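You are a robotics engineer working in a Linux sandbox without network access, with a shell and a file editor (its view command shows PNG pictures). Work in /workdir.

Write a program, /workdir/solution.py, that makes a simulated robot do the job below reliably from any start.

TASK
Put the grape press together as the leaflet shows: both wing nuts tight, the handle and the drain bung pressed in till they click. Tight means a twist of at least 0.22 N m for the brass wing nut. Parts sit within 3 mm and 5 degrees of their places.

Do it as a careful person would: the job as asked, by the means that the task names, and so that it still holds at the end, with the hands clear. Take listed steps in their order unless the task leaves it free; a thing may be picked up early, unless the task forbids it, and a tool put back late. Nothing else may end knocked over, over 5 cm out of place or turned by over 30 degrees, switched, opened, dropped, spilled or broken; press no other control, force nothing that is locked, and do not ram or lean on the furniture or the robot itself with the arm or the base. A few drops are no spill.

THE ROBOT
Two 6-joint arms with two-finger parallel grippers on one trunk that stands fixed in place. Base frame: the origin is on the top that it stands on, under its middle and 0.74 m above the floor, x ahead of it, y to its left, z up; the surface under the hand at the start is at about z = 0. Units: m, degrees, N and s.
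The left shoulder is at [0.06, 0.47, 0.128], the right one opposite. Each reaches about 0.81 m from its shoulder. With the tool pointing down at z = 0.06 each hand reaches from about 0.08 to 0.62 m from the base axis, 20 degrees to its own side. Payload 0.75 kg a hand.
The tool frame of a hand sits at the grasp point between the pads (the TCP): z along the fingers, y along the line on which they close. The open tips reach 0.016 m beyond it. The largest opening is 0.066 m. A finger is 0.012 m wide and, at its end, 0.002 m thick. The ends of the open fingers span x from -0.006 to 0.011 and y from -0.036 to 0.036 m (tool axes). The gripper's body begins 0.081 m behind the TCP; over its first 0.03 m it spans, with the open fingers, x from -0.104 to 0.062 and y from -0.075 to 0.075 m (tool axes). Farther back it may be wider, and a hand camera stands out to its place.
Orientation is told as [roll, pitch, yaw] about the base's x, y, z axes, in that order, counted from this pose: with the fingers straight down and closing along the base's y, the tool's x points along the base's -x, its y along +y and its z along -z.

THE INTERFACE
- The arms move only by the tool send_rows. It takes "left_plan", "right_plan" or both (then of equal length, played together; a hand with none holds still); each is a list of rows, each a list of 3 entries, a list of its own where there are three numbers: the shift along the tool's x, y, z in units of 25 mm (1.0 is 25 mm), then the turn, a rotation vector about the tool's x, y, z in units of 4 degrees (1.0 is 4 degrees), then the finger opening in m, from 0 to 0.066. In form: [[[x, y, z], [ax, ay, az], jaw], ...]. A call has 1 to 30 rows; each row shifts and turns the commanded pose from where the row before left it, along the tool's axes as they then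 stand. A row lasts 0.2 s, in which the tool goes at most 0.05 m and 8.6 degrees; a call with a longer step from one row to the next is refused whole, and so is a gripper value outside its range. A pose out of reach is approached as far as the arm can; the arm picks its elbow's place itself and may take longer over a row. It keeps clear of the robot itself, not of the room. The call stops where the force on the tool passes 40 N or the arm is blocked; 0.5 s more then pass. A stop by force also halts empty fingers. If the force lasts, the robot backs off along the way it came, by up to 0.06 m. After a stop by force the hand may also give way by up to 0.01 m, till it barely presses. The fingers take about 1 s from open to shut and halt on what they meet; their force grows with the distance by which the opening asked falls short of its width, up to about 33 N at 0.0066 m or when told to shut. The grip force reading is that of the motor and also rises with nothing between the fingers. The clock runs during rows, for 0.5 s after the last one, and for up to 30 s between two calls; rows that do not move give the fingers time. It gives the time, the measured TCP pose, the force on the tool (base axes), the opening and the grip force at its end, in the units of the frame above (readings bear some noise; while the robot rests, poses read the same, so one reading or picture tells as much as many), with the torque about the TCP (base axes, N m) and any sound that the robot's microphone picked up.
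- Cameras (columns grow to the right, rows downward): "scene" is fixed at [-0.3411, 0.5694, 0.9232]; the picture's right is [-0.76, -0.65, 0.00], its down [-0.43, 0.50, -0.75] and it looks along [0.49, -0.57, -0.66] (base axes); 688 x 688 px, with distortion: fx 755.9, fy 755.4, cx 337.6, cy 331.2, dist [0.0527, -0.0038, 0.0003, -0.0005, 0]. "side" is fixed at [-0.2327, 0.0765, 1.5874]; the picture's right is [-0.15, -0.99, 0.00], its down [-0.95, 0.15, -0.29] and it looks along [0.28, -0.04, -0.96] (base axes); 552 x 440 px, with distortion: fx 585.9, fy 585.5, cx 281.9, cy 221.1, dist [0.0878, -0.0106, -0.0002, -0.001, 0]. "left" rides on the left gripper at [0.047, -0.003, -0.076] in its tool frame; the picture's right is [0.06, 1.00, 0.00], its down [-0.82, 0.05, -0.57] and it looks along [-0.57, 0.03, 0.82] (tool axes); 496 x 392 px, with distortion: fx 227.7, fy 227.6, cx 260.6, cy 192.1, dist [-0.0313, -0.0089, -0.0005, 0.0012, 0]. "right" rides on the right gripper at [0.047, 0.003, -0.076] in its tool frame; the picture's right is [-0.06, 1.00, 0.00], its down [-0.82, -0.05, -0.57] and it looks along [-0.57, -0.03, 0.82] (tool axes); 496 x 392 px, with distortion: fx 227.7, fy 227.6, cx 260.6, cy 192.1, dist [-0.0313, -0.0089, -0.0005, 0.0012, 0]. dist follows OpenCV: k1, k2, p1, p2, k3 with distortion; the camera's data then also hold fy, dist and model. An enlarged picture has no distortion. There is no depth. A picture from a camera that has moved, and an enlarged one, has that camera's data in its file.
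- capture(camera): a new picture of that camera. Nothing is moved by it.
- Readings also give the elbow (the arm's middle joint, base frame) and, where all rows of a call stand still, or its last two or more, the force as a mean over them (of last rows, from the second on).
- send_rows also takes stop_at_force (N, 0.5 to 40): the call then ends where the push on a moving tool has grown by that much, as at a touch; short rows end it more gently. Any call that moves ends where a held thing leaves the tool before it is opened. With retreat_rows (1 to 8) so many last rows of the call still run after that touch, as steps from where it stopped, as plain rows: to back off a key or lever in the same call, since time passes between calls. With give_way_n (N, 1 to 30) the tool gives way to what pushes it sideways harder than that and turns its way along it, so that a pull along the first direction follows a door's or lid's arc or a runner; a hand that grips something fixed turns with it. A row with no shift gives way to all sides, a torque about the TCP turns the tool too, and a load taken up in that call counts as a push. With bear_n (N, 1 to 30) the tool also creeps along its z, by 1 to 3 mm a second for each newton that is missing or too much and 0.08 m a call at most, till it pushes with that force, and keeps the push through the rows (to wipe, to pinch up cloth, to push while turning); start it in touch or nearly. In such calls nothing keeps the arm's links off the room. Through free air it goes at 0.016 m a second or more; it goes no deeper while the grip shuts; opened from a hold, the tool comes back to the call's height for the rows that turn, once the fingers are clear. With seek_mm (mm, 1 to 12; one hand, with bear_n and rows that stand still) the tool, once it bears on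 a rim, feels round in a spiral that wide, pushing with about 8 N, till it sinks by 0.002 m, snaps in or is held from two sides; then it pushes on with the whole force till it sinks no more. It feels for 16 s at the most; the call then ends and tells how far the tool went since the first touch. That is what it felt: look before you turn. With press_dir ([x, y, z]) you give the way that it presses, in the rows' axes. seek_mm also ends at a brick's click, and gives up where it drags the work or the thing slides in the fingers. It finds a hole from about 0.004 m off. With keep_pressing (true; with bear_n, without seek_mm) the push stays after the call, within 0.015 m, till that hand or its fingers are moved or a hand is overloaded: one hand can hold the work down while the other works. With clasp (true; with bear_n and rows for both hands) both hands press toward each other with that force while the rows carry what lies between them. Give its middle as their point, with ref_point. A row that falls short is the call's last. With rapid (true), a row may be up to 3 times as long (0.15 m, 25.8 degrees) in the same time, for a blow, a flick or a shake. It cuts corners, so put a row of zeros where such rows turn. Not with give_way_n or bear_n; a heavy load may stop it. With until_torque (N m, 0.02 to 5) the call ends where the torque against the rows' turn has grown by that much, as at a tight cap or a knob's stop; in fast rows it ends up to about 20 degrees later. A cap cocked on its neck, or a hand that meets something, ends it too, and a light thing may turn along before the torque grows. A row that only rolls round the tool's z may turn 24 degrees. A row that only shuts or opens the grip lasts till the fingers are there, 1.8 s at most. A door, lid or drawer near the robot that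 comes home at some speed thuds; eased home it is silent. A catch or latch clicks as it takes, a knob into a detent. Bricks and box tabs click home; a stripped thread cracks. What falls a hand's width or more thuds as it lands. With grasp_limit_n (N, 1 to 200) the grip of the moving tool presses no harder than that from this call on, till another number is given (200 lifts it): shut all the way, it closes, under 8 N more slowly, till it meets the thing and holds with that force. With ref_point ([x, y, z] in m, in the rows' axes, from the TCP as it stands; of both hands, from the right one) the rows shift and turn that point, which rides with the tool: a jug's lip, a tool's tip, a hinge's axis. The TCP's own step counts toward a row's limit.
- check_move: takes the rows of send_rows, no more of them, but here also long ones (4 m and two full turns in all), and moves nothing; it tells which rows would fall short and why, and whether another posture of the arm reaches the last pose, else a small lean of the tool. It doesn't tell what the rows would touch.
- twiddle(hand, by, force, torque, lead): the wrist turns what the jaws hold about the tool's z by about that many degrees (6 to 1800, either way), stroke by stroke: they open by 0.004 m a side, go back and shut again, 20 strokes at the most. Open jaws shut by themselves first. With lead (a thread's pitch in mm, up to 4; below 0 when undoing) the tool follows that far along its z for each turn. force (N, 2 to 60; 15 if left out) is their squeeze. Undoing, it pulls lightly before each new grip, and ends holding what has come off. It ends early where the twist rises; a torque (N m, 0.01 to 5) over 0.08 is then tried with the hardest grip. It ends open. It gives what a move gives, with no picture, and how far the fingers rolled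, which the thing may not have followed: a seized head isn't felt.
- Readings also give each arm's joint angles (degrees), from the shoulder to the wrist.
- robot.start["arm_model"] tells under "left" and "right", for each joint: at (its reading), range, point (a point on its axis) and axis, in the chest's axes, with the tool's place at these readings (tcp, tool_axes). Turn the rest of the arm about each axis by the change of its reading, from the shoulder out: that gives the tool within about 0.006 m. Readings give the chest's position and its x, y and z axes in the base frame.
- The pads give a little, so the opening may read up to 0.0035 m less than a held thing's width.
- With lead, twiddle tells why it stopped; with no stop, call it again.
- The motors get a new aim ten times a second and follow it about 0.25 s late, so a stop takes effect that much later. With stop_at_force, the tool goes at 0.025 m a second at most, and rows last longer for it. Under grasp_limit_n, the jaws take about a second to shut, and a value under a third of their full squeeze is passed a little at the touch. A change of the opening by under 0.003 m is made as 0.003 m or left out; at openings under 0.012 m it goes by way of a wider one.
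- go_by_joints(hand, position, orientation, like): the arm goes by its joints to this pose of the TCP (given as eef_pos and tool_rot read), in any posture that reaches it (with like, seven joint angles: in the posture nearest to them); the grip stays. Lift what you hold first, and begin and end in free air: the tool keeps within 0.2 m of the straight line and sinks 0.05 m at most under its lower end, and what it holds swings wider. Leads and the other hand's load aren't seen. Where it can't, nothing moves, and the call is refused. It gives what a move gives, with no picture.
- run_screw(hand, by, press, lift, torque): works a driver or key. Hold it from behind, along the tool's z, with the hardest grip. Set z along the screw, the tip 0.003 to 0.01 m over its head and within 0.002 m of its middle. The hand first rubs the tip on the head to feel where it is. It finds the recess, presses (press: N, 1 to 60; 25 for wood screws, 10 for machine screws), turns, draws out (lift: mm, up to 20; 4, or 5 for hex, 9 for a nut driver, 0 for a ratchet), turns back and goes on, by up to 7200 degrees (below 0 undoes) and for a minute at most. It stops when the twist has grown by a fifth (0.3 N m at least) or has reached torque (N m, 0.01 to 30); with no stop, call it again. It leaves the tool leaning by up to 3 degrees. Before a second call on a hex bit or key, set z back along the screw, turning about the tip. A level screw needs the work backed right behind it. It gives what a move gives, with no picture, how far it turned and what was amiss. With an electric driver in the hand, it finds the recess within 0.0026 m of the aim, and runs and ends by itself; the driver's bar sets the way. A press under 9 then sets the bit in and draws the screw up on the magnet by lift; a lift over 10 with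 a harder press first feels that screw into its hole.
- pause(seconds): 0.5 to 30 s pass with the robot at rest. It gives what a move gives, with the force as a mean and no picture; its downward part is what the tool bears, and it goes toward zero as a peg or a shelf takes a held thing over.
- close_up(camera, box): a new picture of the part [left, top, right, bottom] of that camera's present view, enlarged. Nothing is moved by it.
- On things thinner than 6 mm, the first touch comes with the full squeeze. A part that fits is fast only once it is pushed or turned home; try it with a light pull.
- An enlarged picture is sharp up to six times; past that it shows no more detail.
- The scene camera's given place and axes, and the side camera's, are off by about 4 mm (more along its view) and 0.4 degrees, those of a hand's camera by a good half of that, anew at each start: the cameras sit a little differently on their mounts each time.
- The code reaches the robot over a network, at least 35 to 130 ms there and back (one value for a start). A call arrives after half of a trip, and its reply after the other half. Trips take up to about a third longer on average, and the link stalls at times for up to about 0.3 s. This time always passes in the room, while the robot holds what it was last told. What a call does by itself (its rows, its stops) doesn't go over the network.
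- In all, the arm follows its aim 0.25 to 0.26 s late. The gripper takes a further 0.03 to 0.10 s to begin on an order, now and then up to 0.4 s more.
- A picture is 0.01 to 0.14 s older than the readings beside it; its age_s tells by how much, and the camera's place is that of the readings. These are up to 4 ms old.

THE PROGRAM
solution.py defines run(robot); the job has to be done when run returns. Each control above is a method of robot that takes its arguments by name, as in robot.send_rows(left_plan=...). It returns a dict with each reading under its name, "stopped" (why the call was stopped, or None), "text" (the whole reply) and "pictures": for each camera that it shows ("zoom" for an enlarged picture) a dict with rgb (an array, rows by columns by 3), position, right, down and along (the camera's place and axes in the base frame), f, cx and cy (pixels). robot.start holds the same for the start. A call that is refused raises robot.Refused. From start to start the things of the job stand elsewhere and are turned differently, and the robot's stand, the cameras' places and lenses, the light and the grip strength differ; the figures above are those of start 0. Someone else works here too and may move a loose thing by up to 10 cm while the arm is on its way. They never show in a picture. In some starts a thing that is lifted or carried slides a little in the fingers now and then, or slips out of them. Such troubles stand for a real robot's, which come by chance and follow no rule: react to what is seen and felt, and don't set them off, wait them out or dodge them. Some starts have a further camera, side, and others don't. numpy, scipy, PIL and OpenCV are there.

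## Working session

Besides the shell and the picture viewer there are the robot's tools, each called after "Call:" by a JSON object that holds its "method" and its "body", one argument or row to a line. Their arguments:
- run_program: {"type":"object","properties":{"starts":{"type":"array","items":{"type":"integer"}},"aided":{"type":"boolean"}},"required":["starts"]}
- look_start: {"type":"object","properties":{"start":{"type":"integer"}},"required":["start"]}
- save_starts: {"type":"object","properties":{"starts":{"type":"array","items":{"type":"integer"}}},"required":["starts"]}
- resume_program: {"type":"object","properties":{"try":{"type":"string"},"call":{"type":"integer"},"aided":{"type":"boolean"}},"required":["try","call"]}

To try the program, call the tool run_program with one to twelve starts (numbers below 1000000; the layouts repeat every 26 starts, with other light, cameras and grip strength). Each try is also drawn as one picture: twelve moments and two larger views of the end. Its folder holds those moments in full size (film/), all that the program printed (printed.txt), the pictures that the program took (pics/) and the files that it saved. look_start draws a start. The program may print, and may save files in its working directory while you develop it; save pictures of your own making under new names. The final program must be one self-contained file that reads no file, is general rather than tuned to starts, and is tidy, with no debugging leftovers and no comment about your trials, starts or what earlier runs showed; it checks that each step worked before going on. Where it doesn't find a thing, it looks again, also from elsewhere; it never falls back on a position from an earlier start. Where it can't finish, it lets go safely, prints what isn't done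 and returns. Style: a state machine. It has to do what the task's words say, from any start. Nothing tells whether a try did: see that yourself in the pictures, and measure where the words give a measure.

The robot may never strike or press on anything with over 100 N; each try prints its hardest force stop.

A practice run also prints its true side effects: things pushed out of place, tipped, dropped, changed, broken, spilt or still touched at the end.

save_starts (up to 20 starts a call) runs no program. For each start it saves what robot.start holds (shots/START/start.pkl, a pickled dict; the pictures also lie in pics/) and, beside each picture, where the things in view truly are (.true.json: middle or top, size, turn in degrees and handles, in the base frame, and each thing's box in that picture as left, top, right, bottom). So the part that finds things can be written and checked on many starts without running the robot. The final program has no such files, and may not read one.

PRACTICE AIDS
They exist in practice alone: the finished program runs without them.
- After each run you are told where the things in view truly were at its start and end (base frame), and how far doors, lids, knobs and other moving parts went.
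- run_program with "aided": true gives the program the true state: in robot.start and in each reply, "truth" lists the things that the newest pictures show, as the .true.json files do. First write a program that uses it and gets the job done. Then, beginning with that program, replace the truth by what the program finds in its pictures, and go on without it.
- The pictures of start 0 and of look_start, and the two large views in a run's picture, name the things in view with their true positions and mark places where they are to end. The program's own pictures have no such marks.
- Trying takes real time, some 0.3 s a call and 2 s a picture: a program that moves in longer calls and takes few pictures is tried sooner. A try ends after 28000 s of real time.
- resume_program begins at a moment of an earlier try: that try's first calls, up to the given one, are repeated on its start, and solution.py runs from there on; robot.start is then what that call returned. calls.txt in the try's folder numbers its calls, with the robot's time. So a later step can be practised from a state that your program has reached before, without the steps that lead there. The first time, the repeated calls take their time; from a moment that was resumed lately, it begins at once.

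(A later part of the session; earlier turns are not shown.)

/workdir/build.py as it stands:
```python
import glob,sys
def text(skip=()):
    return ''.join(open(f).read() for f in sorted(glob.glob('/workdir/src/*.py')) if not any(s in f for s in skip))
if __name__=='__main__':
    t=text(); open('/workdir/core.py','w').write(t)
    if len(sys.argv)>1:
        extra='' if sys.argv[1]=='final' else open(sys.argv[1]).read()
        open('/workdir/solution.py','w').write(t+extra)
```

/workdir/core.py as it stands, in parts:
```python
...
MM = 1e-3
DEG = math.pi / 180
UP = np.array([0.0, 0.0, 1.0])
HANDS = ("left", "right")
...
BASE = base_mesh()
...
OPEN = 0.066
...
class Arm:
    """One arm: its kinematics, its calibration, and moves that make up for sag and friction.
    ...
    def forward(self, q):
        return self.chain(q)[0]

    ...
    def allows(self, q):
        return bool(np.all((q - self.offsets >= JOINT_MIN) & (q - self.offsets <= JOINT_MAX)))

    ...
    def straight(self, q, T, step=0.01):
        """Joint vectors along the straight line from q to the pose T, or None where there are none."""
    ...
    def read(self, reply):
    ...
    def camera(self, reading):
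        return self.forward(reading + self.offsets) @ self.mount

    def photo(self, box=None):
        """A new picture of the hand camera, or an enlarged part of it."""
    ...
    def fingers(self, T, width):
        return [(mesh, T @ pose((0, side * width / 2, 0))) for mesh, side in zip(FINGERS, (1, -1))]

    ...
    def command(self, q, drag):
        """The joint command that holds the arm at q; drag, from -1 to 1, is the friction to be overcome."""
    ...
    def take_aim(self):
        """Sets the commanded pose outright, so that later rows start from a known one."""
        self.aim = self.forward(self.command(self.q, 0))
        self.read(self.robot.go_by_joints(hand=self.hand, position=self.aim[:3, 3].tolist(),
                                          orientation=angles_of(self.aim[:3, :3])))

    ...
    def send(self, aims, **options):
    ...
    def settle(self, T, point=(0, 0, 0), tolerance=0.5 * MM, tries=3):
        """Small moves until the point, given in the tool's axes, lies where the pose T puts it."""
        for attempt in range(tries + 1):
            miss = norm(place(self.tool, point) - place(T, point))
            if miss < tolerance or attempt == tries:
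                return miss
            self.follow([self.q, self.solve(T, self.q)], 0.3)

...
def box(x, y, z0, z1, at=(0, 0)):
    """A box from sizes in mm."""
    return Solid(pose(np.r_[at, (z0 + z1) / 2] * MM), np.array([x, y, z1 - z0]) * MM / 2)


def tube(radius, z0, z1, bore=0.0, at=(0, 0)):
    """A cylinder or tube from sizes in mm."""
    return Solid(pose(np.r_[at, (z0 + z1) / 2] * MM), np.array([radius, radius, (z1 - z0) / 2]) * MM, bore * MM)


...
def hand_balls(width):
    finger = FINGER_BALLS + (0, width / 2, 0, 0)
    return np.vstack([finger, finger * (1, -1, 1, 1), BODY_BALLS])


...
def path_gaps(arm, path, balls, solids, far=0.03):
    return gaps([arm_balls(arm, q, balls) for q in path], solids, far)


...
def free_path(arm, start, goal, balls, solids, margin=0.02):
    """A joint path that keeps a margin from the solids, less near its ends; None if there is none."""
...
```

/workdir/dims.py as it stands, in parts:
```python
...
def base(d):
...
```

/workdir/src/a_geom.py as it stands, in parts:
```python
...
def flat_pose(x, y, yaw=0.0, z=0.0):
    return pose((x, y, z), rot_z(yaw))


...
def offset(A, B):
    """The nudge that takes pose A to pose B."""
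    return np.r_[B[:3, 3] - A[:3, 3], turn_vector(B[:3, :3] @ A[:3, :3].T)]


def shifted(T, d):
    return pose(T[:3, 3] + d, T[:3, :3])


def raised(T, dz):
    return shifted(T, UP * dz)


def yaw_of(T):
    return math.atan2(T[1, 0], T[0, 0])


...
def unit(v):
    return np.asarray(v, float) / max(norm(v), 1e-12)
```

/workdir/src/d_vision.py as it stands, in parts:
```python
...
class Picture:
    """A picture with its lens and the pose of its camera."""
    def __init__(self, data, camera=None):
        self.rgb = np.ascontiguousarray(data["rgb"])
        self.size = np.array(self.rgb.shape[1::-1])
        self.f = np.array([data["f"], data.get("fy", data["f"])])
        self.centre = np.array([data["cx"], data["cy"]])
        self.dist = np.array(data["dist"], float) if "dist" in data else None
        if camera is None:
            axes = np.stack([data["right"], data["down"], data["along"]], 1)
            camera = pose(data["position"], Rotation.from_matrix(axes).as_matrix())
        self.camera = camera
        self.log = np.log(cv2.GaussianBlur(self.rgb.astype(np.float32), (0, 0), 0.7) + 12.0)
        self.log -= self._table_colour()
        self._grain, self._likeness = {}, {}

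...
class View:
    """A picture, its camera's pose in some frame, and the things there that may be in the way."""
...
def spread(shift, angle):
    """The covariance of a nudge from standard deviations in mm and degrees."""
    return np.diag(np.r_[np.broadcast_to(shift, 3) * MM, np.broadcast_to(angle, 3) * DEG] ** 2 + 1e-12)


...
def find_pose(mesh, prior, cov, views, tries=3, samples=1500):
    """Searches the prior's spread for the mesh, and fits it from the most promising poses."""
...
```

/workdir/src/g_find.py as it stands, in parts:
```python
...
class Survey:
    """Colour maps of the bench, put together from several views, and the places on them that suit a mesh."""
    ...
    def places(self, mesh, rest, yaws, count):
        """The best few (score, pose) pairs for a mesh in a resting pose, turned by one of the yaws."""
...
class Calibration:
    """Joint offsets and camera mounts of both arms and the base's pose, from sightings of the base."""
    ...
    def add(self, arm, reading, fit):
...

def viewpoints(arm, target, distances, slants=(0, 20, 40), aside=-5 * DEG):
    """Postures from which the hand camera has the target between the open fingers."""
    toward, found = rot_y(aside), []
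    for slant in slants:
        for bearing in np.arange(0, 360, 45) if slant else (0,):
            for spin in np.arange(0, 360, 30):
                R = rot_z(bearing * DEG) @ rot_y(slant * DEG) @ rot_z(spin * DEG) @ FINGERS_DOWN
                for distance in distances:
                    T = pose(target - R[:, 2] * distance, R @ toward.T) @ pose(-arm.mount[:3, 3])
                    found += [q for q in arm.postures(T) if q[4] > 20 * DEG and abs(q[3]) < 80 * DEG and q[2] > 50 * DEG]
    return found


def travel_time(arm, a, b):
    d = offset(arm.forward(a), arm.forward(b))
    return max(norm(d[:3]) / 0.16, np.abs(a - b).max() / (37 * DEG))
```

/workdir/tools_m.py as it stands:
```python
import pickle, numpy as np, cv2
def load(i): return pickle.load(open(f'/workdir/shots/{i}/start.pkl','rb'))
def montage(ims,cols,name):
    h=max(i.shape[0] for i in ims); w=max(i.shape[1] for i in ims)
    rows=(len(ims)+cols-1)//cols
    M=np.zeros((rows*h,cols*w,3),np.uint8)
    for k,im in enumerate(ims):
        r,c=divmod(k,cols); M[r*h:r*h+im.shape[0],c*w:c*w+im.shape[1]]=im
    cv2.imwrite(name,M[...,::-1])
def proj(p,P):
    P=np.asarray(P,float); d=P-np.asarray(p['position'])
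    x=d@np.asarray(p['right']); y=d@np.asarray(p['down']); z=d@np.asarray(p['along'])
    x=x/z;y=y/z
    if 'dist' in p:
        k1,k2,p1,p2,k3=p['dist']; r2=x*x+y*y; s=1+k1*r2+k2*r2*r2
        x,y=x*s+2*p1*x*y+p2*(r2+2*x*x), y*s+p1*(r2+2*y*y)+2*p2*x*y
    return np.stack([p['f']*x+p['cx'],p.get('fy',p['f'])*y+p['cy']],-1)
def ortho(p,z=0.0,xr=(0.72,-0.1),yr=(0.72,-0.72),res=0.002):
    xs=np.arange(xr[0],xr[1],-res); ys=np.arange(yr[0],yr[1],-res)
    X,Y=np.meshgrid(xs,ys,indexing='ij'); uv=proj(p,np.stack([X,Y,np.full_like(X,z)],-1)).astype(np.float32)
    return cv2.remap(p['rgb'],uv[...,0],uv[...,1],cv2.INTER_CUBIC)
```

```bash
cd /workdir
sed -i 's/aside=-5 \* DEG/aside=-13 * DEG/' src/g_find.py
cat > src/h_cell.py <<'EOF'

# ---------------------------------------------------------------- the work cell

STAND = [tube(52, 0, 90), tube(36, 0, 700)]
UNSEEN = [box(2000, 2000, 0, 195), box(400, 2000, 0, 265, at=(690, 0))]
SURVEY_SPOTS = [(0.2, 0.64), (0.43, 0.56), (0.22, 0.36), (0.44, 0.3), (0.1, 0.16), (0.36, 0.06)]


class Cell:
    """Both arms, their cameras, and what they have seen of the bench."""

    def __init__(self, robot):
        self.robot = robot
        self.arms = [Arm(robot, hand) for hand in HANDS]
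        self.fixed_cameras = [name for name in robot.start["pictures"] if name not in HANDS]
        self.calibration, self.pictures = None, []

    def home(self, arm):
        return np.array([-8 * arm.side, -22, 88, 0, 105, -8 * arm.side]) * DEG

    def view(self, picture, blockers=()):
        arm = picture.arm
        if arm is None:
            return View(picture, picture.camera, blockers)
        tool = arm.forward(picture.reading + arm.offsets)
        return View(picture, tool @ arm.mount, arm.fingers(tool, picture.width) + list(blockers))

    def fixed_photo(self, name):
        return Picture(self.robot.capture(camera=name)["pictures"][name])

    def go_high(self, arm, q):
        path = free_path(arm, arm.q, q, hand_balls(OPEN), STAND + UNSEEN)
        if path is not None:
            arm.follow(path)
        return path is not None

    def high_viewpoints(self, arm, target, distances, **options):
        found = viewpoints(arm, target, distances, **options)
        clear = path_gaps(arm, found, hand_balls(OPEN), STAND + UNSEEN, 0.04)
        return [q for q, gap in zip(found, clear) if gap > 0.03]

    def rise(self):
        for arm in self.arms:
            arm.aim = arm.forward(arm.command(arm.q, 0))
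            for top in (0.29, 0.26, 0.23):
                path = arm.straight(arm.q, raised(arm.tool, max(0.005, top - arm.tool[2, 3])))
                if path is not None:
                    arm.follow(path, learn=False)
                    break
            arm.take_aim()

    def survey(self, arm, spots):
        for x, y in spots:
            target = np.array([x, y * arm.side, 0])

            def cost(q):
                ray = unit(target - arm.camera(q - arm.offsets)[:3, 3])
                return travel_time(arm, arm.q, q) + 6 * (1 + ray[2])
            for q in sorted(self.high_viewpoints(arm, target, (0.36, 0.42), aside=-22 * DEG), key=cost):
                if self.go_high(arm, q):
                    self.pictures.append(arm.photo())
                    break

    def find_base(self):
        views = [self.view(picture) for picture in self.pictures]
        fits = []
        for group in [views] + [[view] for view in views]:
            for score, T in Survey(group).places(BASE, np.eye(4), np.arange(-20, 21, 10) * DEG, 1):
                if score > 0.35:
                    fits += [(find_pose(BASE, T, spread((10, 10, 6), (2, 2, 5)), [view]), view) for view in group[:1]]
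        fit, view = max(fits, key=lambda pair: pair[0].share * min(1, pair[0].count / 250)
                        + 0.2 * (pair[1].picture.arm is None))
        self.calibration = Calibration(self.arms, flat_pose(*fit.T[:2, 3], yaw_of(fit.T)))
        return fit

    def sight_base(self, picture, blockers=(), least=0.42):
        """Fits the base in a hand camera's picture and, if it shows well, improves the calibration."""
        calibration = self.calibration
        doubt = calibration.doubt(picture.arm, picture.reading)
        wide = np.trace(doubt[:3, :3]) > (5 * MM) ** 2
        fit = find_pose(BASE, calibration.base, doubt + spread(1.5, 0.5), [self.view(picture, blockers)],
                        tries=4 if wide else 1, samples=5000 if wide else 300)
        good = fit.share > least and fit.count > 150
        if good:
            calibration.add(picture.arm, picture.reading, fit)
        return fit if good else None

    def calibrate(self, arm, wanted=7):
        calibration, seen = self.calibration, 0
        options = self.high_viewpoints(arm, calibration.base[:3, 3] + UP * 0.03, (0.3, 0.34))
        noise = np.linalg.inv(spread((0.3, 0.3, 0.8), 0.25))

        def worth(q):
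            gain = np.linalg.slogdet(np.eye(6) + noise @ calibration.doubt(arm, q - arm.offsets))[1]
            return (gain if seen else 0) - 0.35 * travel_time(arm, arm.q, q)
        while options and seen < wanted:
            q = options.pop(int(np.argmax([worth(q) for q in options])))
            if arm.allows(q) and self.go_high(arm, q):
                self.pictures.append(arm.photo())
                seen += self.sight_base(self.pictures[-1]) is not None
        return seen
EOF
python - <<'EOF'
s=open('/workdir/src/d_vision.py').read()
s=s.replace("        self.camera = camera\n","        self.camera = camera\n        self.arm = self.reading = self.width = None\n")
open('/workdir/src/d_vision.py','w').write(s)
EOF
cat > x_survey.py <<'EOF'

import pickle,time
np.set_printoptions(precision=2,suppress=True,linewidth=200)
def raw(p): return dict(rgb=p.rgb,f=p.f[0],fy=p.f[1],cx=p.centre[0],cy=p.centre[1],camera=p.camera,hand=p.arm.hand if p.arm else None,reading=p.reading,width=p.width,**({} if p.dist is None else dict(dist=p.dist)))
def run(robot):
    L=open('log.txt','w')
    def log(*a): print(*a,file=L,flush=True)
    f0=Arm.follow; moves=[]
    def follow(self,path,*a,**k):
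        q0=self.q
        f0(self,path,*a,**k)
        e=offset(self.forward(path[-1]),self.tool)
        moves.append((self.hand,q0,path[-1],self.q,self.bias.copy(),self.more_play.copy()))
        log(self.hand[0],'t',self.reply['t'],'dq',(path[-1]-q0)/DEG,'miss',(self.q-path[-1])/DEG,'mm',e[:3]*1e3)
    Arm.follow=follow
    c=Cell(robot); c.rise(); log('risen')
    for arm in c.arms:
        if arm is c.arms[0]: c.go_high(c.arms[1],c.home(c.arms[1]))
        c.survey(arm,SURVEY_SPOTS); c.go_high(arm,c.home(arm))
    c.pictures+=[c.fixed_photo(n) for n in c.fixed_cameras]
    t=time.process_time(); f=c.find_base(); log('base',f.T[:3,3],f.share,time.process_time()-t)
    for arm in c.arms:
        n=c.calibrate(arm); log('cal',n,arm.offsets/DEG,arm.mount_error*np.repeat([1e3,1/DEG],3),c.calibration.base[:3,3]*1e3,yaw_of(c.calibration.base)/DEG)
        rng=np.random.default_rng(0)
        for k in range(4):
            T=shifted(arm.tool,rng.normal(0,1,3)*[.002,.002,.001]); log('settle',arm.settle(T,tolerance=.3*MM)*1e3)
        q=arm.q; arm.read(robot.pause(seconds=2.)); log('creep',offset(arm.forward(q),arm.tool)[:3]*1e3)
        c.go_high(arm,c.home(arm)); log('bias',arm.bias/DEG,arm.more_play/DEG)
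    pickle.dump(dict(pics=[raw(p) for p in c.pictures],x=c.calibration.x,base=c.calibration.base,moves=moves,start={k:v for k,v in robot.start.items()}),open('survey.pkl','wb'))
EOF
python build.py x_survey.py
```

```text
(no output)
```

Call:
{"method": "run_program", "body": {
  "starts": [1,0],
  "aided": true
}}

```text
start 1: the program ran to its end; ended at 163 s after 91 calls; force stops 0; side effects: none; picture: runs/008_start1/film.png
truly, at the start (base frame, m): oak stave middle [0.187, 0.308, 0.066], turned -84.0 degrees; oak stave middle [0.239, 0.313, 0.066], turned -84.0 degrees; oak stave middle [0.192, 0.262, 0.066], turned -84.0 degrees; oak stave middle [0.244, 0.267, 0.066], turned -84.0 degrees; oak stave middle [0.197, 0.216, 0.066], turned -84.0 degrees; oak stave middle [0.249, 0.222, 0.066], turned -84.0 degrees; oak stave middle [0.218, -0.187, 0.066], turned -98.0 degrees; oak stave middle [0.269, -0.193, 0.066], turned -98.0 degrees; oak stave middle [0.212, -0.232, 0.066], turned -98.0 degrees; oak stave middle [0.263, -0.239, 0.066], turned -98.0 degrees; oak stave middle [0.206, -0.278, 0.066], turned -98.0 degrees; oak stave middle [0.257, -0.285, 0.066], turned -98.0 degrees; black eared hoop middle [0.394, 0.188, 0.008], turned -83.0 degrees; tinned top hoop middle [0.418, -0.279, 0.01], turned -63.0 degrees; press follower middle [0.235, -0.547, 0.042], turned 29.0 degrees; red press beam middle [0.513, 0.456, 0.044], turned -101.0 degrees
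truly, at the end (base frame, m): oak stave middle [0.187, 0.308, 0.066], turned -84.0 degrees; oak stave middle [0.239, 0.313, 0.066], turned -84.0 degrees; oak stave middle [0.192, 0.262, 0.066], turned -84.0 degrees; oak stave middle [0.244, 0.267, 0.066], turned -84.0 degrees; oak stave middle [0.197, 0.216, 0.066], turned -84.0 degrees; oak stave middle [0.249, 0.222, 0.066], turned -84.0 degrees; oak stave middle [0.218, -0.187, 0.066], turned -98.0 degrees; oak stave middle [0.269, -0.193, 0.066], turned -98.0 degrees; oak stave middle [0.212, -0.232, 0.066], turned -98.0 degrees; oak stave middle [0.263, -0.239, 0.066], turned -98.0 degrees; oak stave middle [0.206, -0.278, 0.066], turned -98.0 degrees; oak stave middle [0.257, -0.285, 0.066], turned -98.0 degrees; black eared hoop middle [0.394, 0.188, 0.008], turned -83.0 degrees; tinned top hoop middle [0.418, -0.279, 0.01], turned -63.0 degrees; press follower middle [0.235, -0.547, 0.042], turned 29.0 degrees; red press beam middle [0.513, 0.456, 0.044], turned -101.0 degrees

start 0: the program ran to its end; ended at 149 s after 90 calls; force stops 0; side effects: none; picture: runs/008_start0/film.png
truly, at the start (base frame, m): oak stave middle [0.083, 0.144, 0.066], turned -80.0 degrees; oak stave middle [0.134, 0.153, 0.066], turned -80.0 degrees; oak stave middle [0.091, 0.098, 0.066], turned -80.0 degrees; oak stave middle [0.143, 0.108, 0.066], turned -80.0 degrees; oak stave middle [0.1, 0.053, 0.066], turned -80.0 degrees; oak stave middle [0.151, 0.062, 0.066], turned -80.0 degrees; oak stave middle [0.187, -0.304, 0.066], turned -84.0 degrees; oak stave middle [0.239, -0.298, 0.066], turned -84.0 degrees; oak stave middle [0.192, -0.349, 0.066], turned -84.0 degrees; oak stave middle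 [0.244, -0.344, 0.066], turned -84.0 degrees; oak stave middle [0.197, -0.395, 0.066], turned -84.0 degrees; oak stave middle [0.249, -0.39, 0.066], turned -84.0 degrees; black eared hoop middle [0.425, 0.051, 0.008], turned -83.0 degrees; tinned top hoop middle [0.426, -0.221, 0.01], turned 79.0 degrees; press follower middle [0.439, -0.531, 0.042], turned -156.0 degrees; red press beam middle [0.377, 0.071, 0.044], turned 98.0 degrees
truly, at the end (base frame, m): oak stave middle [0.083, 0.144, 0.066], turned -80.0 degrees; oak stave middle [0.134, 0.153, 0.066], turned -80.0 degrees; oak stave middle [0.091, 0.098, 0.066], turned -80.0 degrees; oak stave middle [0.143, 0.108, 0.066], turned -80.0 degrees; oak stave middle [0.1, 0.053, 0.066], turned -80.0 degrees; oak stave middle [0.151, 0.062, 0.066], turned -80.0 degrees; oak stave middle [0.187, -0.304, 0.066], turned -84.0 degrees; oak stave middle [0.239, -0.298, 0.066], turned -84.0 degrees; oak stave middle [0.192, -0.349, 0.066], turned -84.0 degrees; oak stave middle [0.244, -0.344, 0.066], turned -84.0 degrees; oak stave middle [0.197, -0.395, 0.066], turned -84.0 degrees; oak stave middle [0.249, -0.39, 0.066], turned -84.0 degrees; black eared hoop middle [0.425, 0.051, 0.008], turned -83.0 degrees; tinned top hoop middle [0.426, -0.221, 0.01], turned 79.0 degrees; press follower middle [0.439, -0.531, 0.042], turned -156.0 degrees; red press beam middle [0.377, 0.071, 0.044], turned 98.0 degrees
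```

```bash
cd /workdir; cat runs/008_start1/log.txt | cut -c1-190; grep -v '^[lr] t' runs/008_start0/log.txt
```

```text
l t 1.4 dq [ 0.    0.27 -1.32  0.    1.05  0.  ] miss [ 0.02  0.22  0.23 -0.09  0.02 -0.  ] mm [-0.06 -0.19 -2.48]
r t 3.5 dq [ 0.    0.86 -2.51 -0.    1.64 -0.  ] miss [-0.03  0.31 -0.32  0.03  0.19 -0.01] mm [ 0.46  0.47 -0.96]
risen
r t 8.0 dq [-52.81 -48.61  50.76   0.02 -12.24 -52.7 ] miss [ 0.01  0.21 -0.08  0.    0.1  -0.04] mm [ 0.59  0.12 -0.53]
l t 11.6 dq [ 58.9  -26.84  26.72  13.27  15.94  30.88] miss [-0.17  0.12  0.16  0.17  0.03 -0.08] mm [ 0.07  0.02 -0.83]
l t 13.9 dq [ 18.1   14.73 -15.29 -23.8  -12.53  14.8 ] miss [ 0.12  0.13 -0.03 -0.04  0.21  0.4 ] mm [-0.41  0.37 -0.42]
l t 16.6 dq [-23.7    8.66  11.44  -7.86  12.05 -10.24] miss [ 0.06 -0.2   0.13  0.04  0.19 -0.05] mm [-1.34  0.37  0.75]
l t 18.9 dq [ -6.72  -1.28 -17.    -2.41 -12.69  -6.68] miss [-0.13 -0.21 -0.   -0.07 -0.03 -0.39] mm [-0.77 -0.89  1.22]
l t 21.8 dq [-30.26  -9.3   18.36 -17.12   2.58 -34.6 ] miss [ 0.05  0.07 -0.32 -0.06  0.03  0.24] mm [ 0.82 -0.44  1.16]
l t 24.4 dq [ -9.84   5.41 -10.28  15.14 -30.52 -29.11] miss [ 0.2   0.17  0.09 -0.42 -0.23  0.05] mm [ 0.98 -0.86 -0.91]
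l t 27.6 dq [ 34.78 -16.19   2.37  23.32  23.33  76.46] miss [-0.14  0.17  0.    0.33 -0.09 -0.08] mm [ 1.02  0.38 -0.71]
r t 30.2 dq [-17.86  -2.7   11.73 -13.22  16.59  10.24] miss [ 0.14 -0.1  -0.04 -0.04  0.25 -0.05] mm [-0.92  0.55  0.71]
r t 32.5 dq [-17.81  15.16 -15.43  23.77 -12.66 -14.41] miss [-0.1   0.16 -0.12  0.19  0.13 -0.16] mm [ 0.35 -0.08 -0.08]
r t 35.2 dq [16.73  5.04 16.33 14.64  8.62 35.66] miss [-0.13  0.14  0.03 -0.05  0.13  0.03] mm [-0.14 -0.72 -0.51]
r t 37.5 dq [  7.14  -2.75 -13.74   4.69 -15.13   4.11] miss [ 0.01 -0.28  0.15  0.28 -0.11  0.11] mm [-0.9   0.97  1.21]
r t 40.3 dq [36.82 -4.2   9.41  7.88  9.3  11.85] miss [ 0.03  0.13 -0.04 -0.05 -0.07  0.08] mm [ 0.56  0.42 -0.51]
r t 43.0 dq [  9.58   5.44 -10.84 -14.88 -30.17  28.88] miss [-0.04 -0.   -0.25  0.29  0.02 -0.04] mm [-0.12  0.77  1.9 ]
r t 46.2 dq [-34.81 -15.86   2.16 -23.24  23.32 -76.25] miss [ 0.06  0.21  0.01 -0.26 -0.23 -0.06] mm [ 1.68 -0.41 -0.82]
base [ 0.29  0.   -0.  ] 0.6869075482620173 2.7675668460000002
l t 53.1 dq [-36.38  16.42   9.34 -20.53 -35.3   57.56] miss [-0.16 -0.03  0.14  0.16 -0.06  0.11] mm [-0.76 -0.05 -0.76]
l t 59.2 dq [-40.3   15.42 -22.05  46.66  11.26 108.9 ] miss [-0.17  0.   -0.03  0.14  0.05 -0.  ] mm [-0.86 -0.21  0.34]
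l t 70.4 dq [  45.57   11.18  -14.62  -57.33   13.82 -274.76] miss [ 0.1   0.08 -0.12 -0.17 -0.   -0.18] mm [ 0.7  -0.12  0.28]
l t 72.7 dq [ -7.69 -25.95  35.76   7.88 -28.22 -12.38] miss [ 0.12 -0.03  0.03 -0.09 -0.29  0.17] mm [ 1.15 -0.13  0.51]
l t 78.2 dq [-30.52  -5.28   6.98  39.46  -0.83  95.47] miss [-0.13 -0.04 -0.23  0.09  0.17 -0.17] mm [-0.44 -0.33  1.67]
l t 80.6 dq [  5.53  30.54 -49.43  -5.47  36.53  40.54] miss [ 0.11  0.05 -0.45  0.06  0.53  0.1 ] mm [0.68 1.2  1.86]
l t 83.5 dq [ 21.97   1.48   0.2  -27.45   0.08 -26.64] miss [-0.16 -0.05  0.01  0.12  0.05 -0.3 ] mm [-0.97 -0.22  0.21]
cal 7 [-0.02 -0.48  0.01 -0.98 -0.9  -2.8 ] [ 2.54  2.49 -3.43  0.11  0.12 -0.06] [296.83  -2.57   0.12] 0.1700145827741202
l t 85.0 dq [ 0.    0.15 -0.36 -0.01  0.2  -0.06] miss [-0.07  0.01  0.22 -0.1  -0.16 -0.02] mm [-0.67 -0.63 -1.08]
l t 86.3 dq [ 0.07 -0.01 -0.22  0.1   0.16  0.02] miss [ 0.04 -0.01 -0.07 -0.11 -0.17 -0.12] mm [ 0.43 -0.57  0.57]
l t 87.7 dq [-0.04  0.01  0.07  0.11  0.17  0.12] miss [-0.01  0.02 -0.07  0.07  0.36 -0.13] mm [-0.49  0.97  0.07]
settle 1.088514938562777
l t 89.0 dq [-0.07  0.29 -0.53 -0.01  0.21 -0.14] miss [ 0.05 -0.04  0.27 -0.   -0.14 -0.14] mm [ 0.19  0.27 -1.06]
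l t 90.4 dq [-0.05  0.04 -0.28  0.    0.14  0.13] miss [ 0.03 -0.07 -0.33 -0.    0.06  0.08] mm [ 0.37 -0.01  2.26]
l t 91.8 dq [-0.03  0.07  0.33  0.   -0.06 -0.08] miss [-0.05  0.05  0.06 -0.04 -0.14 -0.09] mm [-0.14 -0.72 -0.66]
settle 0.9879934009895748
l t 93.1 dq [ 0.4   0.02  0.11 -0.02 -0.    0.42] miss [-0.11 -0.04 -0.1   0.    0.03 -0.18] mm [-0.77 -0.49  0.78]
l t 94.5 dq [ 0.11  0.04  0.1  -0.   -0.03  0.18] miss [ 0.18 -0.04 -0.01 -0.16  0.1  -0.06] mm [0.55 0.89 0.5 ]
l t 95.8 dq [-0.18  0.04  0.01  0.16 -0.1   0.06] miss [ 0.04 -0.03 -0.03 -0.15  0.1  -0.03] mm [-0.3   0.2   0.48]
settle 0.6057502198445613
l t 97.2 dq [-0.34 -0.19  0.3   0.03 -0.2  -0.29] miss [-0.07  0.02  0.04 -0.02 -0.14 -0.04] mm [-0.28 -0.74 -0.35]
l t 98.5 dq [ 0.07 -0.02 -0.04  0.02  0.14  0.04] miss [ 0.    0.03  0.06 -0.01 -0.17  0.07] mm [ 0.35 -0.45 -0.51]
l t 100.0 dq [-0.   -0.03 -0.06  0.01  0.17 -0.07] miss [ 0.03 -0.02  0.06 -0.04  0.06  0.04] mm [-0.14  0.33 -0.14]
settle 0.3843840992797785
creep [-0.   -0.01  0.33]
l t 106.1 dq [ 41.19 -43.7   35.55  17.76   2.01  13.89] miss [-0.2  -0.16  0.12  0.07  0.05  0.03] mm [-1.02 -0.48  0.02]
bias [ 0.13 -0.04  0.13 -0.05 -0.07  0.23] [ 0.01 -0.08 -0.09 -0.02 -0.15 -0.15]
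r t 110.1 dq [ 36.29  17.27   8.29  20.5  -34.94 -57.54] miss [ 0.07 -0.04  0.06 -0.16  0.02  0.11] mm [-0.31 -0.27 -0.31]
r t 116.2 dq [  39.58   14.47  -21.    -46.34   12.01 -106.24] miss [-0.13  0.01 -0.15 -0.12 -0.11 -0.21] mm [1.48 0.41 1.13]
r t 127.2 dq [-44.94  12.02 -16.01  56.62  14.37 276.08] miss [-0.13  0.04 -0.05  0.07  0.1   0.04] mm [ 0.6  -0.64  0.06]
r t 130.3 dq [ 33.03  -0.71  -7.6  -38.05   3.92 -19.27] miss [ 0.04 -0.64  0.23  0.11 -0.07 -0.08] mm [-1.26 -1.56  4.06]
r t 134.0 dq [-25.44 -24.97  43.26  30.32 -32.12  31.95] miss [ 0.03  0.22  0.07  0.06 -0.18 -0.03] mm [ 0.36  0.8  -1.82]
r t 136.3 dq [ 16.83  -3.1    0.82 -21.23  -3.23   4.47] miss [-0.01 -0.01  0.42  0.16 -0.34  0.04] mm [-0.47 -0.03 -2.25]
r t 139.0 dq [-21.34  22.03 -28.79  23.47  24.52  14.45] miss [-0.05 -0.56  0.18 -0.11  0.01 -0.07] mm [-0.79 -1.68  3.35]
cal 7 [-0.39  0.01 -0.2   1.44 -1.64 -1.93] [ 0.1   0.29 -1.01  0.04  0.19 -0.02] [301.22   0.43   0.32] 0.42537349615485726
r t 140.4 dq [-0.05  0.02 -0.16  0.01  0.14  0.02] miss [-0.03 -0.02 -0.28 -0.02  0.07 -0.06] mm [0.52 0.04 1.78]
r t 141.8 dq [ 0.03  0.02  0.28  0.02 -0.07  0.06] miss [ 0.02  0.    0.1  -0.03 -0.07 -0.03] mm [-0.05  0.02 -0.64]
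r t 143.2 dq [-0.02 -0.   -0.1   0.03  0.07  0.03] miss [-0.02 -0.03 -0.06 -0.04 -0.1  -0.04] mm [0.55 0.06 0.58]
settle 0.8002729220878717
r t 144.6 dq [-0.13 -0.11  0.09  0.02  0.07 -0.1 ] miss [-0.04  0.11 -0.11  0.03  0.22  0.11] mm [-0.   -0.24 -0.39]
r t 145.9 dq [ 0.04 -0.11  0.11 -0.03 -0.22 -0.11] miss [ 0.05  0.1  -0.12  0.01  0.18 -0.04] mm [-0.46  0.24 -0.17]
r t 147.3 dq [-0.05 -0.1   0.12 -0.01 -0.18  0.04] miss [ 0.03 -0.25  0.29 -0.02 -0.23 -0.03] mm [-0.52 -0.25  0.48]
settle 0.7474376920248375
r t 148.7 dq [-0.04  0.69 -0.87  0.    0.18  0.04] miss [ 0.06  0.32 -0.18 -0.01 -0.08 -0.06] mm [ 0.77  1.25 -1.53]
r t 150.0 dq [-0.06 -0.32  0.18  0.01  0.08  0.06] miss [-0.1  -0.03 -0.01 -0.01  0.16 -0.04] mm [ 0.23 -0.9   0.19]
r t 151.4 dq [ 0.1   0.03  0.01  0.01 -0.16  0.04] miss [-0.02 -0.03 -0.03  0.01  0.07 -0.06] mm [-0.1  -0.21  0.39]
settle 0.4485880012177107
r t 152.7 dq [ 0.1  -0.61  0.87 -0.01 -0.28 -0.03] miss [ 0.01 -0.13  0.34 -0.   -0.24  0.02] mm [-0.27 -0.15 -0.82]
r t 154.1 dq [-0.01  0.13 -0.34  0.    0.24 -0.02] miss [-0.01 -0.13  0.1  -0.07 -0.16  0.05] mm [ 0.2  -0.19  0.47]
r t 155.4 dq [ 0.01  0.13 -0.1   0.07  0.16 -0.05] miss [ 0.    0.12 -0.3  -0.05  0.24  0.08] mm [0.2  0.03 0.54]
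settle 0.5741523110530258
creep [-0.08 -0.07 -0.3 ]
r t 162.6 dq [ -33.83  -36.4    20.63  -26.57   18.13 -141.8 ] miss [ 0.4   0.26 -0.11 -0.4   0.12  0.21] mm [ 0.71  0.5  -0.62]
bias [-0.06  0.04 -0.03  0.03  0.07  0.02] [ 0.13 -0.07 -0.11 -0.14 -0.17 -0.09]
risen
base [ 0.29 -0.11  0.  ] 0.7468283750472893 2.869849295
cal 7 [ 0.14  0.03 -0.57 -3.33 -1.24  0.31] [-1.53 -1.64  3.16 -0.06 -0.16  0.03] [ 289.8  -107.69    0.03] -0.5813707281340571
settle 0.44131791276069954
settle 0.6130058595555228
settle 0.623401359507214
settle 0.1465169027634463
creep [-0.    0.01  0.19]
bias [-0.07 -0.11  0.12  0.2   0.13 -0.1 ] [ 0.1   0.16  0.07 -0.08 -0.15  0.14]
cal 7 [ 1.71  0.37 -0.54 -5.96  0.07 -1.67] [-3.55 -0.95  1.91 -0.11 -0.22 -0.01] [ 297.86 -104.78    0.06] 0.210172305220599
settle 1.6808782005797376
settle 0.6060618327302546
settle 0.3066001735931381
settle 1.1468354822701239
creep [-0.06  0.02  0.21]
bias [ 0.01 -0.28  0.12 -0.03  0.2   0.14] [ 0.05 -0.02 -0.14 -0.11  0.   -0.03]
```

```bash
cd /workdir
cat > x_steps.py <<'EOF'

import pickle,time
def run(robot):
    c=Cell(robot); c.rise(); arm=c.arms[0]
    q0=np.array([-10,10,75,10,75,20])*DEG
    arm.follow([arm.q,q0]); out=[]
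    def go(tag,cmd,n=1,pic=False):
        arm.send([arm.forward(cmd)]*n); r=arm.reply; rd=arm.reading.copy(); qp=None
        if pic: arm.photo([200,100,220,116]); qp=arm.reading.copy()
        out.append((tag,r['t'],cmd.copy(),rd,qp,r['left_joint angles'],r['left_eef_pos'],r['left_tool_rot'],r['left_force']))
    c0=arm.command(q0,0)
    P=np.array([.22,1.1,.54,.25,.28,.38])*DEG
    # all joints together: staircases up and down
    for sg in (1,-1):
        for k in range(14): go('stair%d'%sg,c0+sg*(P+k*.05*DEG),pic=True)
        go('mid',c0,pic=True); c0=c0.copy()
    for j in (0,1,2,4):
        e=np.eye(6)[j]
        for k in range(8): go('j%d'%j,c0+e*(P+k*.07*DEG),pic=True)
        go('mid',c0,pic=True)
    for k in range(6): go('rest',c0,pic=True)
    pickle.dump(out,open('steps.pkl','wb'))
EOF
python build.py x_steps.py
```

```text
(no output)
```

Call:
{"method": "run_program", "body": {
  "starts": [4]
}}

```text
start 4: the program ran to its end; ended at 69 s after 149 calls; force stops 0; side effects: none; picture: runs/009_start4/film.png
truly, at the start (base frame, m): oak stave middle [0.191, 0.203, 0.066], turned -94.0 degrees; oak stave middle [0.243, 0.199, 0.066], turned -94.0 degrees; oak stave middle [0.187, 0.157, 0.066], turned -94.0 degrees; oak stave middle [0.239, 0.153, 0.066], turned -94.0 degrees; oak stave middle [0.184, 0.111, 0.066], turned -94.0 degrees; oak stave middle [0.236, 0.107, 0.066], turned -94.0 degrees; oak stave middle [0.206, -0.203, 0.066], turned -92.0 degrees; oak stave middle [0.258, -0.205, 0.066], turned -92.0 degrees; oak stave middle [0.205, -0.249, 0.066], turned -92.0 degrees; oak stave middle [0.257, -0.251, 0.066], turned -92.0 degrees; oak stave middle [0.203, -0.295, 0.066], turned -92.0 degrees; oak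 stave middle [0.255, -0.297, 0.066], turned -92.0 degrees; black eared hoop middle [0.411, 0.115, 0.008], turned -82.0 degrees; tinned top hoop middle [0.398, -0.189, 0.01], turned -97.0 degrees; press follower middle [0.315, -0.401, 0.042], turned -87.0 degrees; red press beam middle [0.39, 0.488, 0.044], turned -154.0 degrees
truly, at the end (base frame, m): oak stave middle [0.191, 0.203, 0.066], turned -94.0 degrees; oak stave middle [0.243, 0.199, 0.066], turned -94.0 degrees; oak stave middle [0.187, 0.157, 0.066], turned -94.0 degrees; oak stave middle [0.239, 0.153, 0.066], turned -94.0 degrees; oak stave middle [0.184, 0.111, 0.066], turned -94.0 degrees; oak stave middle [0.236, 0.107, 0.066], turned -94.0 degrees; oak stave middle [0.206, -0.203, 0.066], turned -92.0 degrees; oak stave middle [0.258, -0.205, 0.066], turned -92.0 degrees; oak stave middle [0.205, -0.249, 0.066], turned -92.0 degrees; oak stave middle [0.257, -0.251, 0.066], turned -92.0 degrees; oak stave middle [0.203, -0.295, 0.066], turned -92.0 degrees; oak stave middle [0.255, -0.297, 0.066], turned -92.0 degrees; black eared hoop middle [0.411, 0.115, 0.008], turned -82.0 degrees; tinned top hoop middle [0.398, -0.189, 0.01], turned -97.0 degrees; press follower middle [0.315, -0.401, 0.042], turned -87.0 degrees; red press beam middle [0.39, 0.488, 0.044], turned -154.0 degrees
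```

```bash
cd /workdir; python - <<'EOF'
from dev import *
import glob
o=pickle.load(open(sorted(glob.glob('runs/*/steps.pkl'))[-1],'rb'))
c0=o[-1][2]; q0=np.array([-10,10,75,10,75,20])*DEG
for tag,t,cmd,rd,qp,ja,p,r,f in o:
    print(tag[:6].ljust(6),'%.1f'%t,(cmd-c0)/DEG,'|',(qp-q0)/DEG,'|',(rd-qp)/DEG)
EOF
```

```text
stair1 8.9 [0.22 1.1  0.54 0.25 0.28 0.38] | [0.16 0.08 0.2  0.07 0.01 0.49] | [-0.13 -0.07  0.07  0.1  -0.04 -0.13]
stair1 9.7 [0.27 1.15 0.59 0.3  0.33 0.43] | [ 0.18  0.12  0.33  0.1  -0.03  0.49] | [-0.1  -0.11  0.12  0.05 -0.05 -0.1 ]
stair1 10.6 [0.32 1.2  0.64 0.35 0.38 0.48] | [0.22 0.56 0.37 0.31 0.72 0.48] | [-0.09 -0.07  0.09  0.06 -0.07 -0.1 ]
stair1 11.4 [0.37 1.25 0.69 0.4  0.43 0.53] | [0.24 0.59 0.33 0.32 0.75 0.48] | [-0.1  -0.08  0.12  0.08 -0.06 -0.09]
stair1 12.2 [0.42 1.3  0.74 0.45 0.48 0.58] | [0.29 0.59 0.35 0.32 0.74 0.47] | [-0.1  -0.06  0.11  0.06 -0.07 -0.07]
stair1 13.1 [0.47 1.35 0.79 0.5  0.53 0.63] | [0.39 0.58 0.48 0.35 0.51 0.43] | [-0.09 -0.03  0.01  0.06 -0.02 -0.03]
stair1 13.9 [0.52 1.4  0.84 0.55 0.58 0.68] | [0.42 0.6  0.48 0.53 0.66 0.46] | [-0.12 -0.06  0.04  0.06  0.   -0.07]
stair1 14.8 [0.57 1.45 0.89 0.6  0.63 0.73] | [0.43 0.61 0.51 0.53 0.67 0.48] | [-0.14 -0.07  0.07  0.06 -0.04 -0.09]
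stair1 15.7 [0.62 1.5  0.94 0.65 0.68 0.78] | [0.53 0.69 0.46 0.53 0.68 0.62] | [-0.13 -0.09  0.12  0.07 -0.04 -0.13]
stair1 16.6 [0.67 1.55 0.99 0.7  0.73 0.83] | [0.52 0.73 0.62 0.67 0.62 0.67] | [-0.11 -0.06  0.1   0.1  -0.04 -0.08]
stair1 17.4 [0.72 1.6  1.04 0.75 0.78 0.88] | [0.53 0.74 0.64 0.69 0.62 0.66] | [-0.11 -0.05  0.07  0.1  -0.01 -0.11]
stair1 18.3 [0.77 1.65 1.09 0.8  0.83 0.93] | [0.68 0.8  0.63 0.69 0.84 0.92] | [-0.1  -0.07  0.12  0.08 -0.08 -0.1 ]
stair1 19.1 [0.82 1.7  1.14 0.85 0.88 0.98] | [0.79 0.78 0.73 0.69 0.81 0.99] | [-0.13 -0.08  0.06  0.06 -0.02 -0.13]
stair1 20.0 [0.87 1.75 1.19 0.9  0.93 1.03] | [0.87 0.99 0.71 0.67 1.05 1.16] | [-0.05 -0.08  0.03  0.03  0.02 -0.07]
mid    20.8 [0. 0. 0. 0. 0. 0.] | [ 0.11  0.95 -0.15  0.19  0.59  0.14] | [-0.08 -0.03  0.05  0.08  0.   -0.08]
stair- 21.8 [-0.22 -1.1  -0.54 -0.25 -0.28 -0.38] | [-0.08  0.41 -0.77 -0.18  0.21 -0.24] | [-0.04 -0.01  0.03  0.06 -0.02  0.05]
stair- 22.6 [-0.27 -1.15 -0.59 -0.3  -0.33 -0.43] | [-0.09  0.26 -0.73 -0.26  0.09 -0.28] | [-0.11 -0.03  0.01  0.03 -0.03 -0.07]
stair- 23.5 [-0.32 -1.2  -0.64 -0.35 -0.38 -0.48] | [-0.11 -0.05 -0.83 -0.39 -0.27 -0.36] | [-0.12 -0.08  0.07  0.07 -0.   -0.07]
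stair- 24.3 [-0.37 -1.25 -0.69 -0.4  -0.43 -0.53] | [-0.17 -0.08 -0.84 -0.39 -0.28 -0.45] | [-0.12 -0.1   0.1   0.08 -0.05 -0.07]
stair- 25.2 [-0.42 -1.3  -0.74 -0.45 -0.48 -0.58] | [-0.24 -0.17 -0.76 -0.4  -0.32 -0.5 ] | [-0.14 -0.01 -0.02  0.08 -0.   -0.12]
stair- 26.0 [-0.47 -1.35 -0.79 -0.5  -0.53 -0.63] | [-0.34 -0.14 -1.08 -0.42 -0.05 -0.56] | [-0.13 -0.08  0.09  0.12 -0.04 -0.09]
stair- 26.9 [-0.52 -1.4  -0.84 -0.55 -0.58 -0.68] | [-0.48 -0.22 -1.11 -0.38 -0.39 -0.78] | [-0.09 -0.1   0.06  0.06 -0.03 -0.07]
stair- 27.7 [-0.57 -1.45 -0.89 -0.6  -0.63 -0.73] | [-0.55 -0.24 -1.12 -0.38 -0.4  -0.81] | [-0.1  -0.11  0.09  0.09 -0.03 -0.07]
stair- 28.6 [-0.62 -1.5  -0.94 -0.65 -0.68 -0.78] | [-0.56 -0.32 -1.07 -0.63 -0.42 -0.83] | [-0.1  -0.06  0.06  0.05 -0.03 -0.1 ]
stair- 29.4 [-0.67 -1.55 -0.99 -0.7  -0.73 -0.83] | [-0.58 -0.35 -1.08 -0.64 -0.42 -0.84] | [-0.08 -0.04  0.06  0.05 -0.02 -0.09]
stair- 30.3 [-0.72 -1.6  -1.04 -0.75 -0.78 -0.88] | [-0.72 -0.4  -1.1  -0.64 -0.59 -1.02] | [-0.08 -0.09  0.02  0.01  0.07 -0.01]
stair- 31.1 [-0.77 -1.65 -1.09 -0.8  -0.83 -0.93] | [-0.79 -0.44 -1.09 -0.63 -0.6  -1.07] | [-0.07 -0.04 -0.03  0.03  0.01 -0.04]
stair- 32.0 [-0.82 -1.7  -1.14 -0.85 -0.88 -0.98] | [-0.83 -0.6  -1.13 -0.61 -0.64 -1.09] | [-0.13 -0.06 -0.    0.07  0.03 -0.13]
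stair- 32.8 [-0.87 -1.75 -1.19 -0.9  -0.93 -1.03] | [-0.95 -0.62 -1.16 -0.62 -0.62 -1.22] | [-0.13 -0.09  0.05  0.07  0.03 -0.12]
mid    33.7 [0. 0. 0. 0. 0. 0.] | [-0.14 -0.68 -0.65 -0.34  0.06 -0.08] | [-0.12 -0.06  0.03  0.05 -0.06 -0.11]
j0     34.5 [0.22 0.   0.   0.   0.   0.  ] | [ 0.02 -0.61 -0.58 -0.07  0.09 -0.13] | [-0.15 -0.1   0.1   0.04  0.01 -0.09]
j0     35.4 [0.29 0.   0.   0.   0.   0.  ] | [ 0.03 -0.6  -0.54 -0.06  0.08 -0.14] | [-0.13 -0.12  0.11  0.04 -0.01 -0.12]
j0     36.2 [0.36 0.   0.   0.   0.   0.  ] | [ 0.23 -0.63 -0.35 -0.06  0.08 -0.15] | [-0.11 -0.03  0.03  0.08 -0.02 -0.09]
j0     37.1 [0.43 0.   0.   0.   0.   0.  ] | [ 0.23 -0.64 -0.3  -0.05  0.08 -0.16] | [-0.11 -0.01  0.01  0.07 -0.03 -0.08]
j0     37.9 [0.5 0.  0.  0.  0.  0. ] | [ 0.31 -0.59 -0.33 -0.04  0.08 -0.11] | [-0.12 -0.1   0.09  0.08 -0.01 -0.09]
j0     38.8 [0.57 0.   0.   0.   0.   0.  ] | [ 0.4  -0.58 -0.28 -0.05  0.05 -0.04] | [-0.11 -0.09  0.07  0.06  0.   -0.07]
j0     39.6 [0.64 0.   0.   0.   0.   0.  ] | [ 0.52 -0.6  -0.25 -0.05  0.07  0.09] | [-0.13 -0.03  0.02  0.07 -0.01 -0.13]
j0     40.5 [0.71 0.   0.   0.   0.   0.  ] | [ 0.52 -0.59 -0.22 -0.04  0.07  0.08] | [-0.12 -0.06  0.06  0.06 -0.04 -0.12]
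mid    41.3 [0. 0. 0. 0. 0. 0.] | [ 0.12 -0.59 -0.16 -0.04  0.04 -0.  ] | [-0.08 -0.04  0.01  0.05 -0.   -0.11]
j1     42.1 [0.  1.1 0.  0.  0.  0. ] | [ 0.09 -0.01 -0.2  -0.05  0.05 -0.05] | [-0.09 -0.08  0.08  0.05 -0.06 -0.07]
j1     43.0 [0.   1.17 0.   0.   0.   0.  ] | [ 0.07  0.18 -0.26 -0.05  0.04 -0.04] | [-0.1  -0.12  0.15  0.02 -0.04 -0.08]
j1     43.9 [0.   1.24 0.   0.   0.   0.  ] | [ 0.07  0.18 -0.21 -0.05  0.   -0.04] | [-0.1  -0.1   0.12  0.02 -0.01 -0.09]
j1     44.7 [0.   1.31 0.   0.   0.   0.  ] | [ 0.06  0.2  -0.19 -0.05 -0.04 -0.04] | [-0.09 -0.1   0.13  0.02 -0.03 -0.09]
j1     45.5 [0.   1.38 0.   0.   0.   0.  ] | [ 0.04  0.54 -0.03 -0.04 -0.1  -0.12] | [-0.09 -0.15  0.11  0.03 -0.06 -0.06]
j1     46.4 [0.   1.45 0.   0.   0.   0.  ] | [ 0.04  0.56 -0.03 -0.04 -0.08 -0.11] | [-0.09 -0.09  0.11  0.03 -0.01 -0.09]
j1     47.3 [0.   1.52 0.   0.   0.   0.  ] | [ 0.03  0.59 -0.06 -0.04 -0.06 -0.12] | [-0.1  -0.1   0.12  0.04 -0.   -0.1 ]
j1     48.1 [0.   1.59 0.   0.   0.   0.  ] | [ 0.03  0.66 -0.03 -0.05 -0.03 -0.09] | [-0.08 -0.03  0.03  0.08 -0.05 -0.11]
mid    49.0 [0. 0. 0. 0. 0. 0.] | [-0.02  0.66 -0.04  0.06 -0.02 -0.14] | [-0.08 -0.03  0.01  0.06 -0.03 -0.1 ]
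j2     49.8 [0.   0.   0.54 0.   0.   0.  ] | [-0.    0.66  0.15 -0.04 -0.05 -0.12] | [-0.1  -0.05  0.05  0.09 -0.05 -0.11]
j2     50.6 [0.   0.   0.61 0.   0.   0.  ] | [-0.02  0.64  0.34 -0.02 -0.11 -0.16] | [-0.08 -0.08  0.09  0.03 -0.   -0.07]
j2     51.5 [0.   0.   0.68 0.   0.   0.  ] | [ 0.01  0.61  0.54 -0.04 -0.3  -0.12] | [-0.13 -0.07  0.05  0.05 -0.03 -0.13]
j2     52.3 [0.   0.   0.75 0.   0.   0.  ] | [-0.    0.6   0.53 -0.16 -0.24 -0.13] | [-0.12 -0.06  0.04  0.03 -0.01 -0.1 ]
j2     53.2 [0.   0.   0.82 0.   0.   0.  ] | [ 0.01  0.58  0.62 -0.17 -0.25 -0.13] | [-0.11 -0.05  0.03  0.06  0.   -0.09]
j2     54.0 [0.   0.   0.89 0.   0.   0.  ] | [ 0.01  0.57  0.66 -0.17 -0.25 -0.13] | [-0.11 -0.04  0.01  0.06  0.02 -0.09]
j2     54.9 [0.   0.   0.96 0.   0.   0.  ] | [-0.    0.57  0.79 -0.17 -0.24 -0.14] | [-0.09 -0.08  0.06  0.04 -0.01 -0.07]
j2     55.7 [0.   0.   1.03 0.   0.   0.  ] | [ 0.03  0.55  0.95 -0.2  -0.38 -0.1 ] | [-0.11 -0.13  0.12  0.08 -0.01 -0.11]
mid    56.6 [0. 0. 0. 0. 0. 0.] | [ 0.    0.54  0.48 -0.02 -0.21 -0.13] | [-0.11 -0.08  0.13  0.08 -0.03 -0.12]
j4     57.4 [0.   0.   0.   0.   0.28 0.  ] | [-0.01  0.5   0.44  0.04  0.03 -0.14] | [-0.1  -0.08  0.09  0.05 -0.05 -0.09]
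j4     58.2 [0.   0.   0.   0.   0.35 0.  ] | [-0.02  0.47  0.41  0.06  0.06 -0.14] | [-0.08 -0.07  0.07  0.02 -0.01 -0.07]
j4     59.1 [0.   0.   0.   0.   0.42 0.  ] | [-0.    0.47  0.36  0.06  0.07 -0.13] | [-0.13 -0.05  0.03  0.02  0.01 -0.09]
j4     59.9 [0.   0.   0.   0.   0.49 0.  ] | [-0.02  0.46  0.31  0.06  0.09 -0.14] | [-0.13 -0.06  0.06  0.06 -0.   -0.09]
j4     60.8 [0.   0.   0.   0.   0.56 0.  ] | [-0.03  0.42  0.3  -0.03  0.51 -0.12] | [-0.09 -0.05  0.05  0.06 -0.06 -0.1 ]
j4     61.6 [0.   0.   0.   0.   0.63 0.  ] | [-0.03  0.42  0.21 -0.03  0.62 -0.12] | [-0.08 -0.07  0.08  0.04 -0.04 -0.07]
j4     62.5 [0.  0.  0.  0.  0.7 0. ] | [-0.01  0.38  0.18 -0.06  0.64 -0.11] | [-0.11 -0.02  0.04  0.05 -0.06 -0.1 ]
j4     63.3 [0.   0.   0.   0.   0.77 0.  ] | [-0.01  0.37  0.16 -0.07  0.65 -0.1 ] | [-0.11 -0.03  0.04  0.05 -0.06 -0.1 ]
mid    64.2 [0. 0. 0. 0. 0. 0.] | [-0.02  0.41 -0.05 -0.04  0.64 -0.13] | [-0.09 -0.1   0.14  0.05 -0.04 -0.07]
rest   65.0 [0. 0. 0. 0. 0. 0.] | [-0.01  0.41 -0.1  -0.05  0.63 -0.13] | [-0.09 -0.09  0.12  0.04 -0.03 -0.08]
rest   65.9 [0. 0. 0. 0. 0. 0.] | [-0.03  0.35 -0.07 -0.04  0.61 -0.15] | [-0.08 -0.04  0.02  0.02 -0.04 -0.07]
rest   66.7 [0. 0. 0. 0. 0. 0.] | [-0.03  0.35 -0.11 -0.05  0.6  -0.15] | [-0.1  -0.04 -0.    0.07 -0.   -0.07]
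rest   67.6 [0. 0. 0. 0. 0. 0.] | [-0.02  0.35 -0.14 -0.05  0.58 -0.15] | [-0.09 -0.04  0.03  0.05 -0.02 -0.08]
rest   68.5 [0. 0. 0. 0. 0. 0.] | [-0.02  0.37 -0.17 -0.04  0.53 -0.15] | [-0.09 -0.07  0.02  0.04  0.03 -0.07]
rest   69.3 [0. 0. 0. 0. 0. 0.] | [-0.02  0.37 -0.21 -0.05  0.53 -0.15] | [-0.09 -0.07  0.03  0.05  0.03 -0.07]
```

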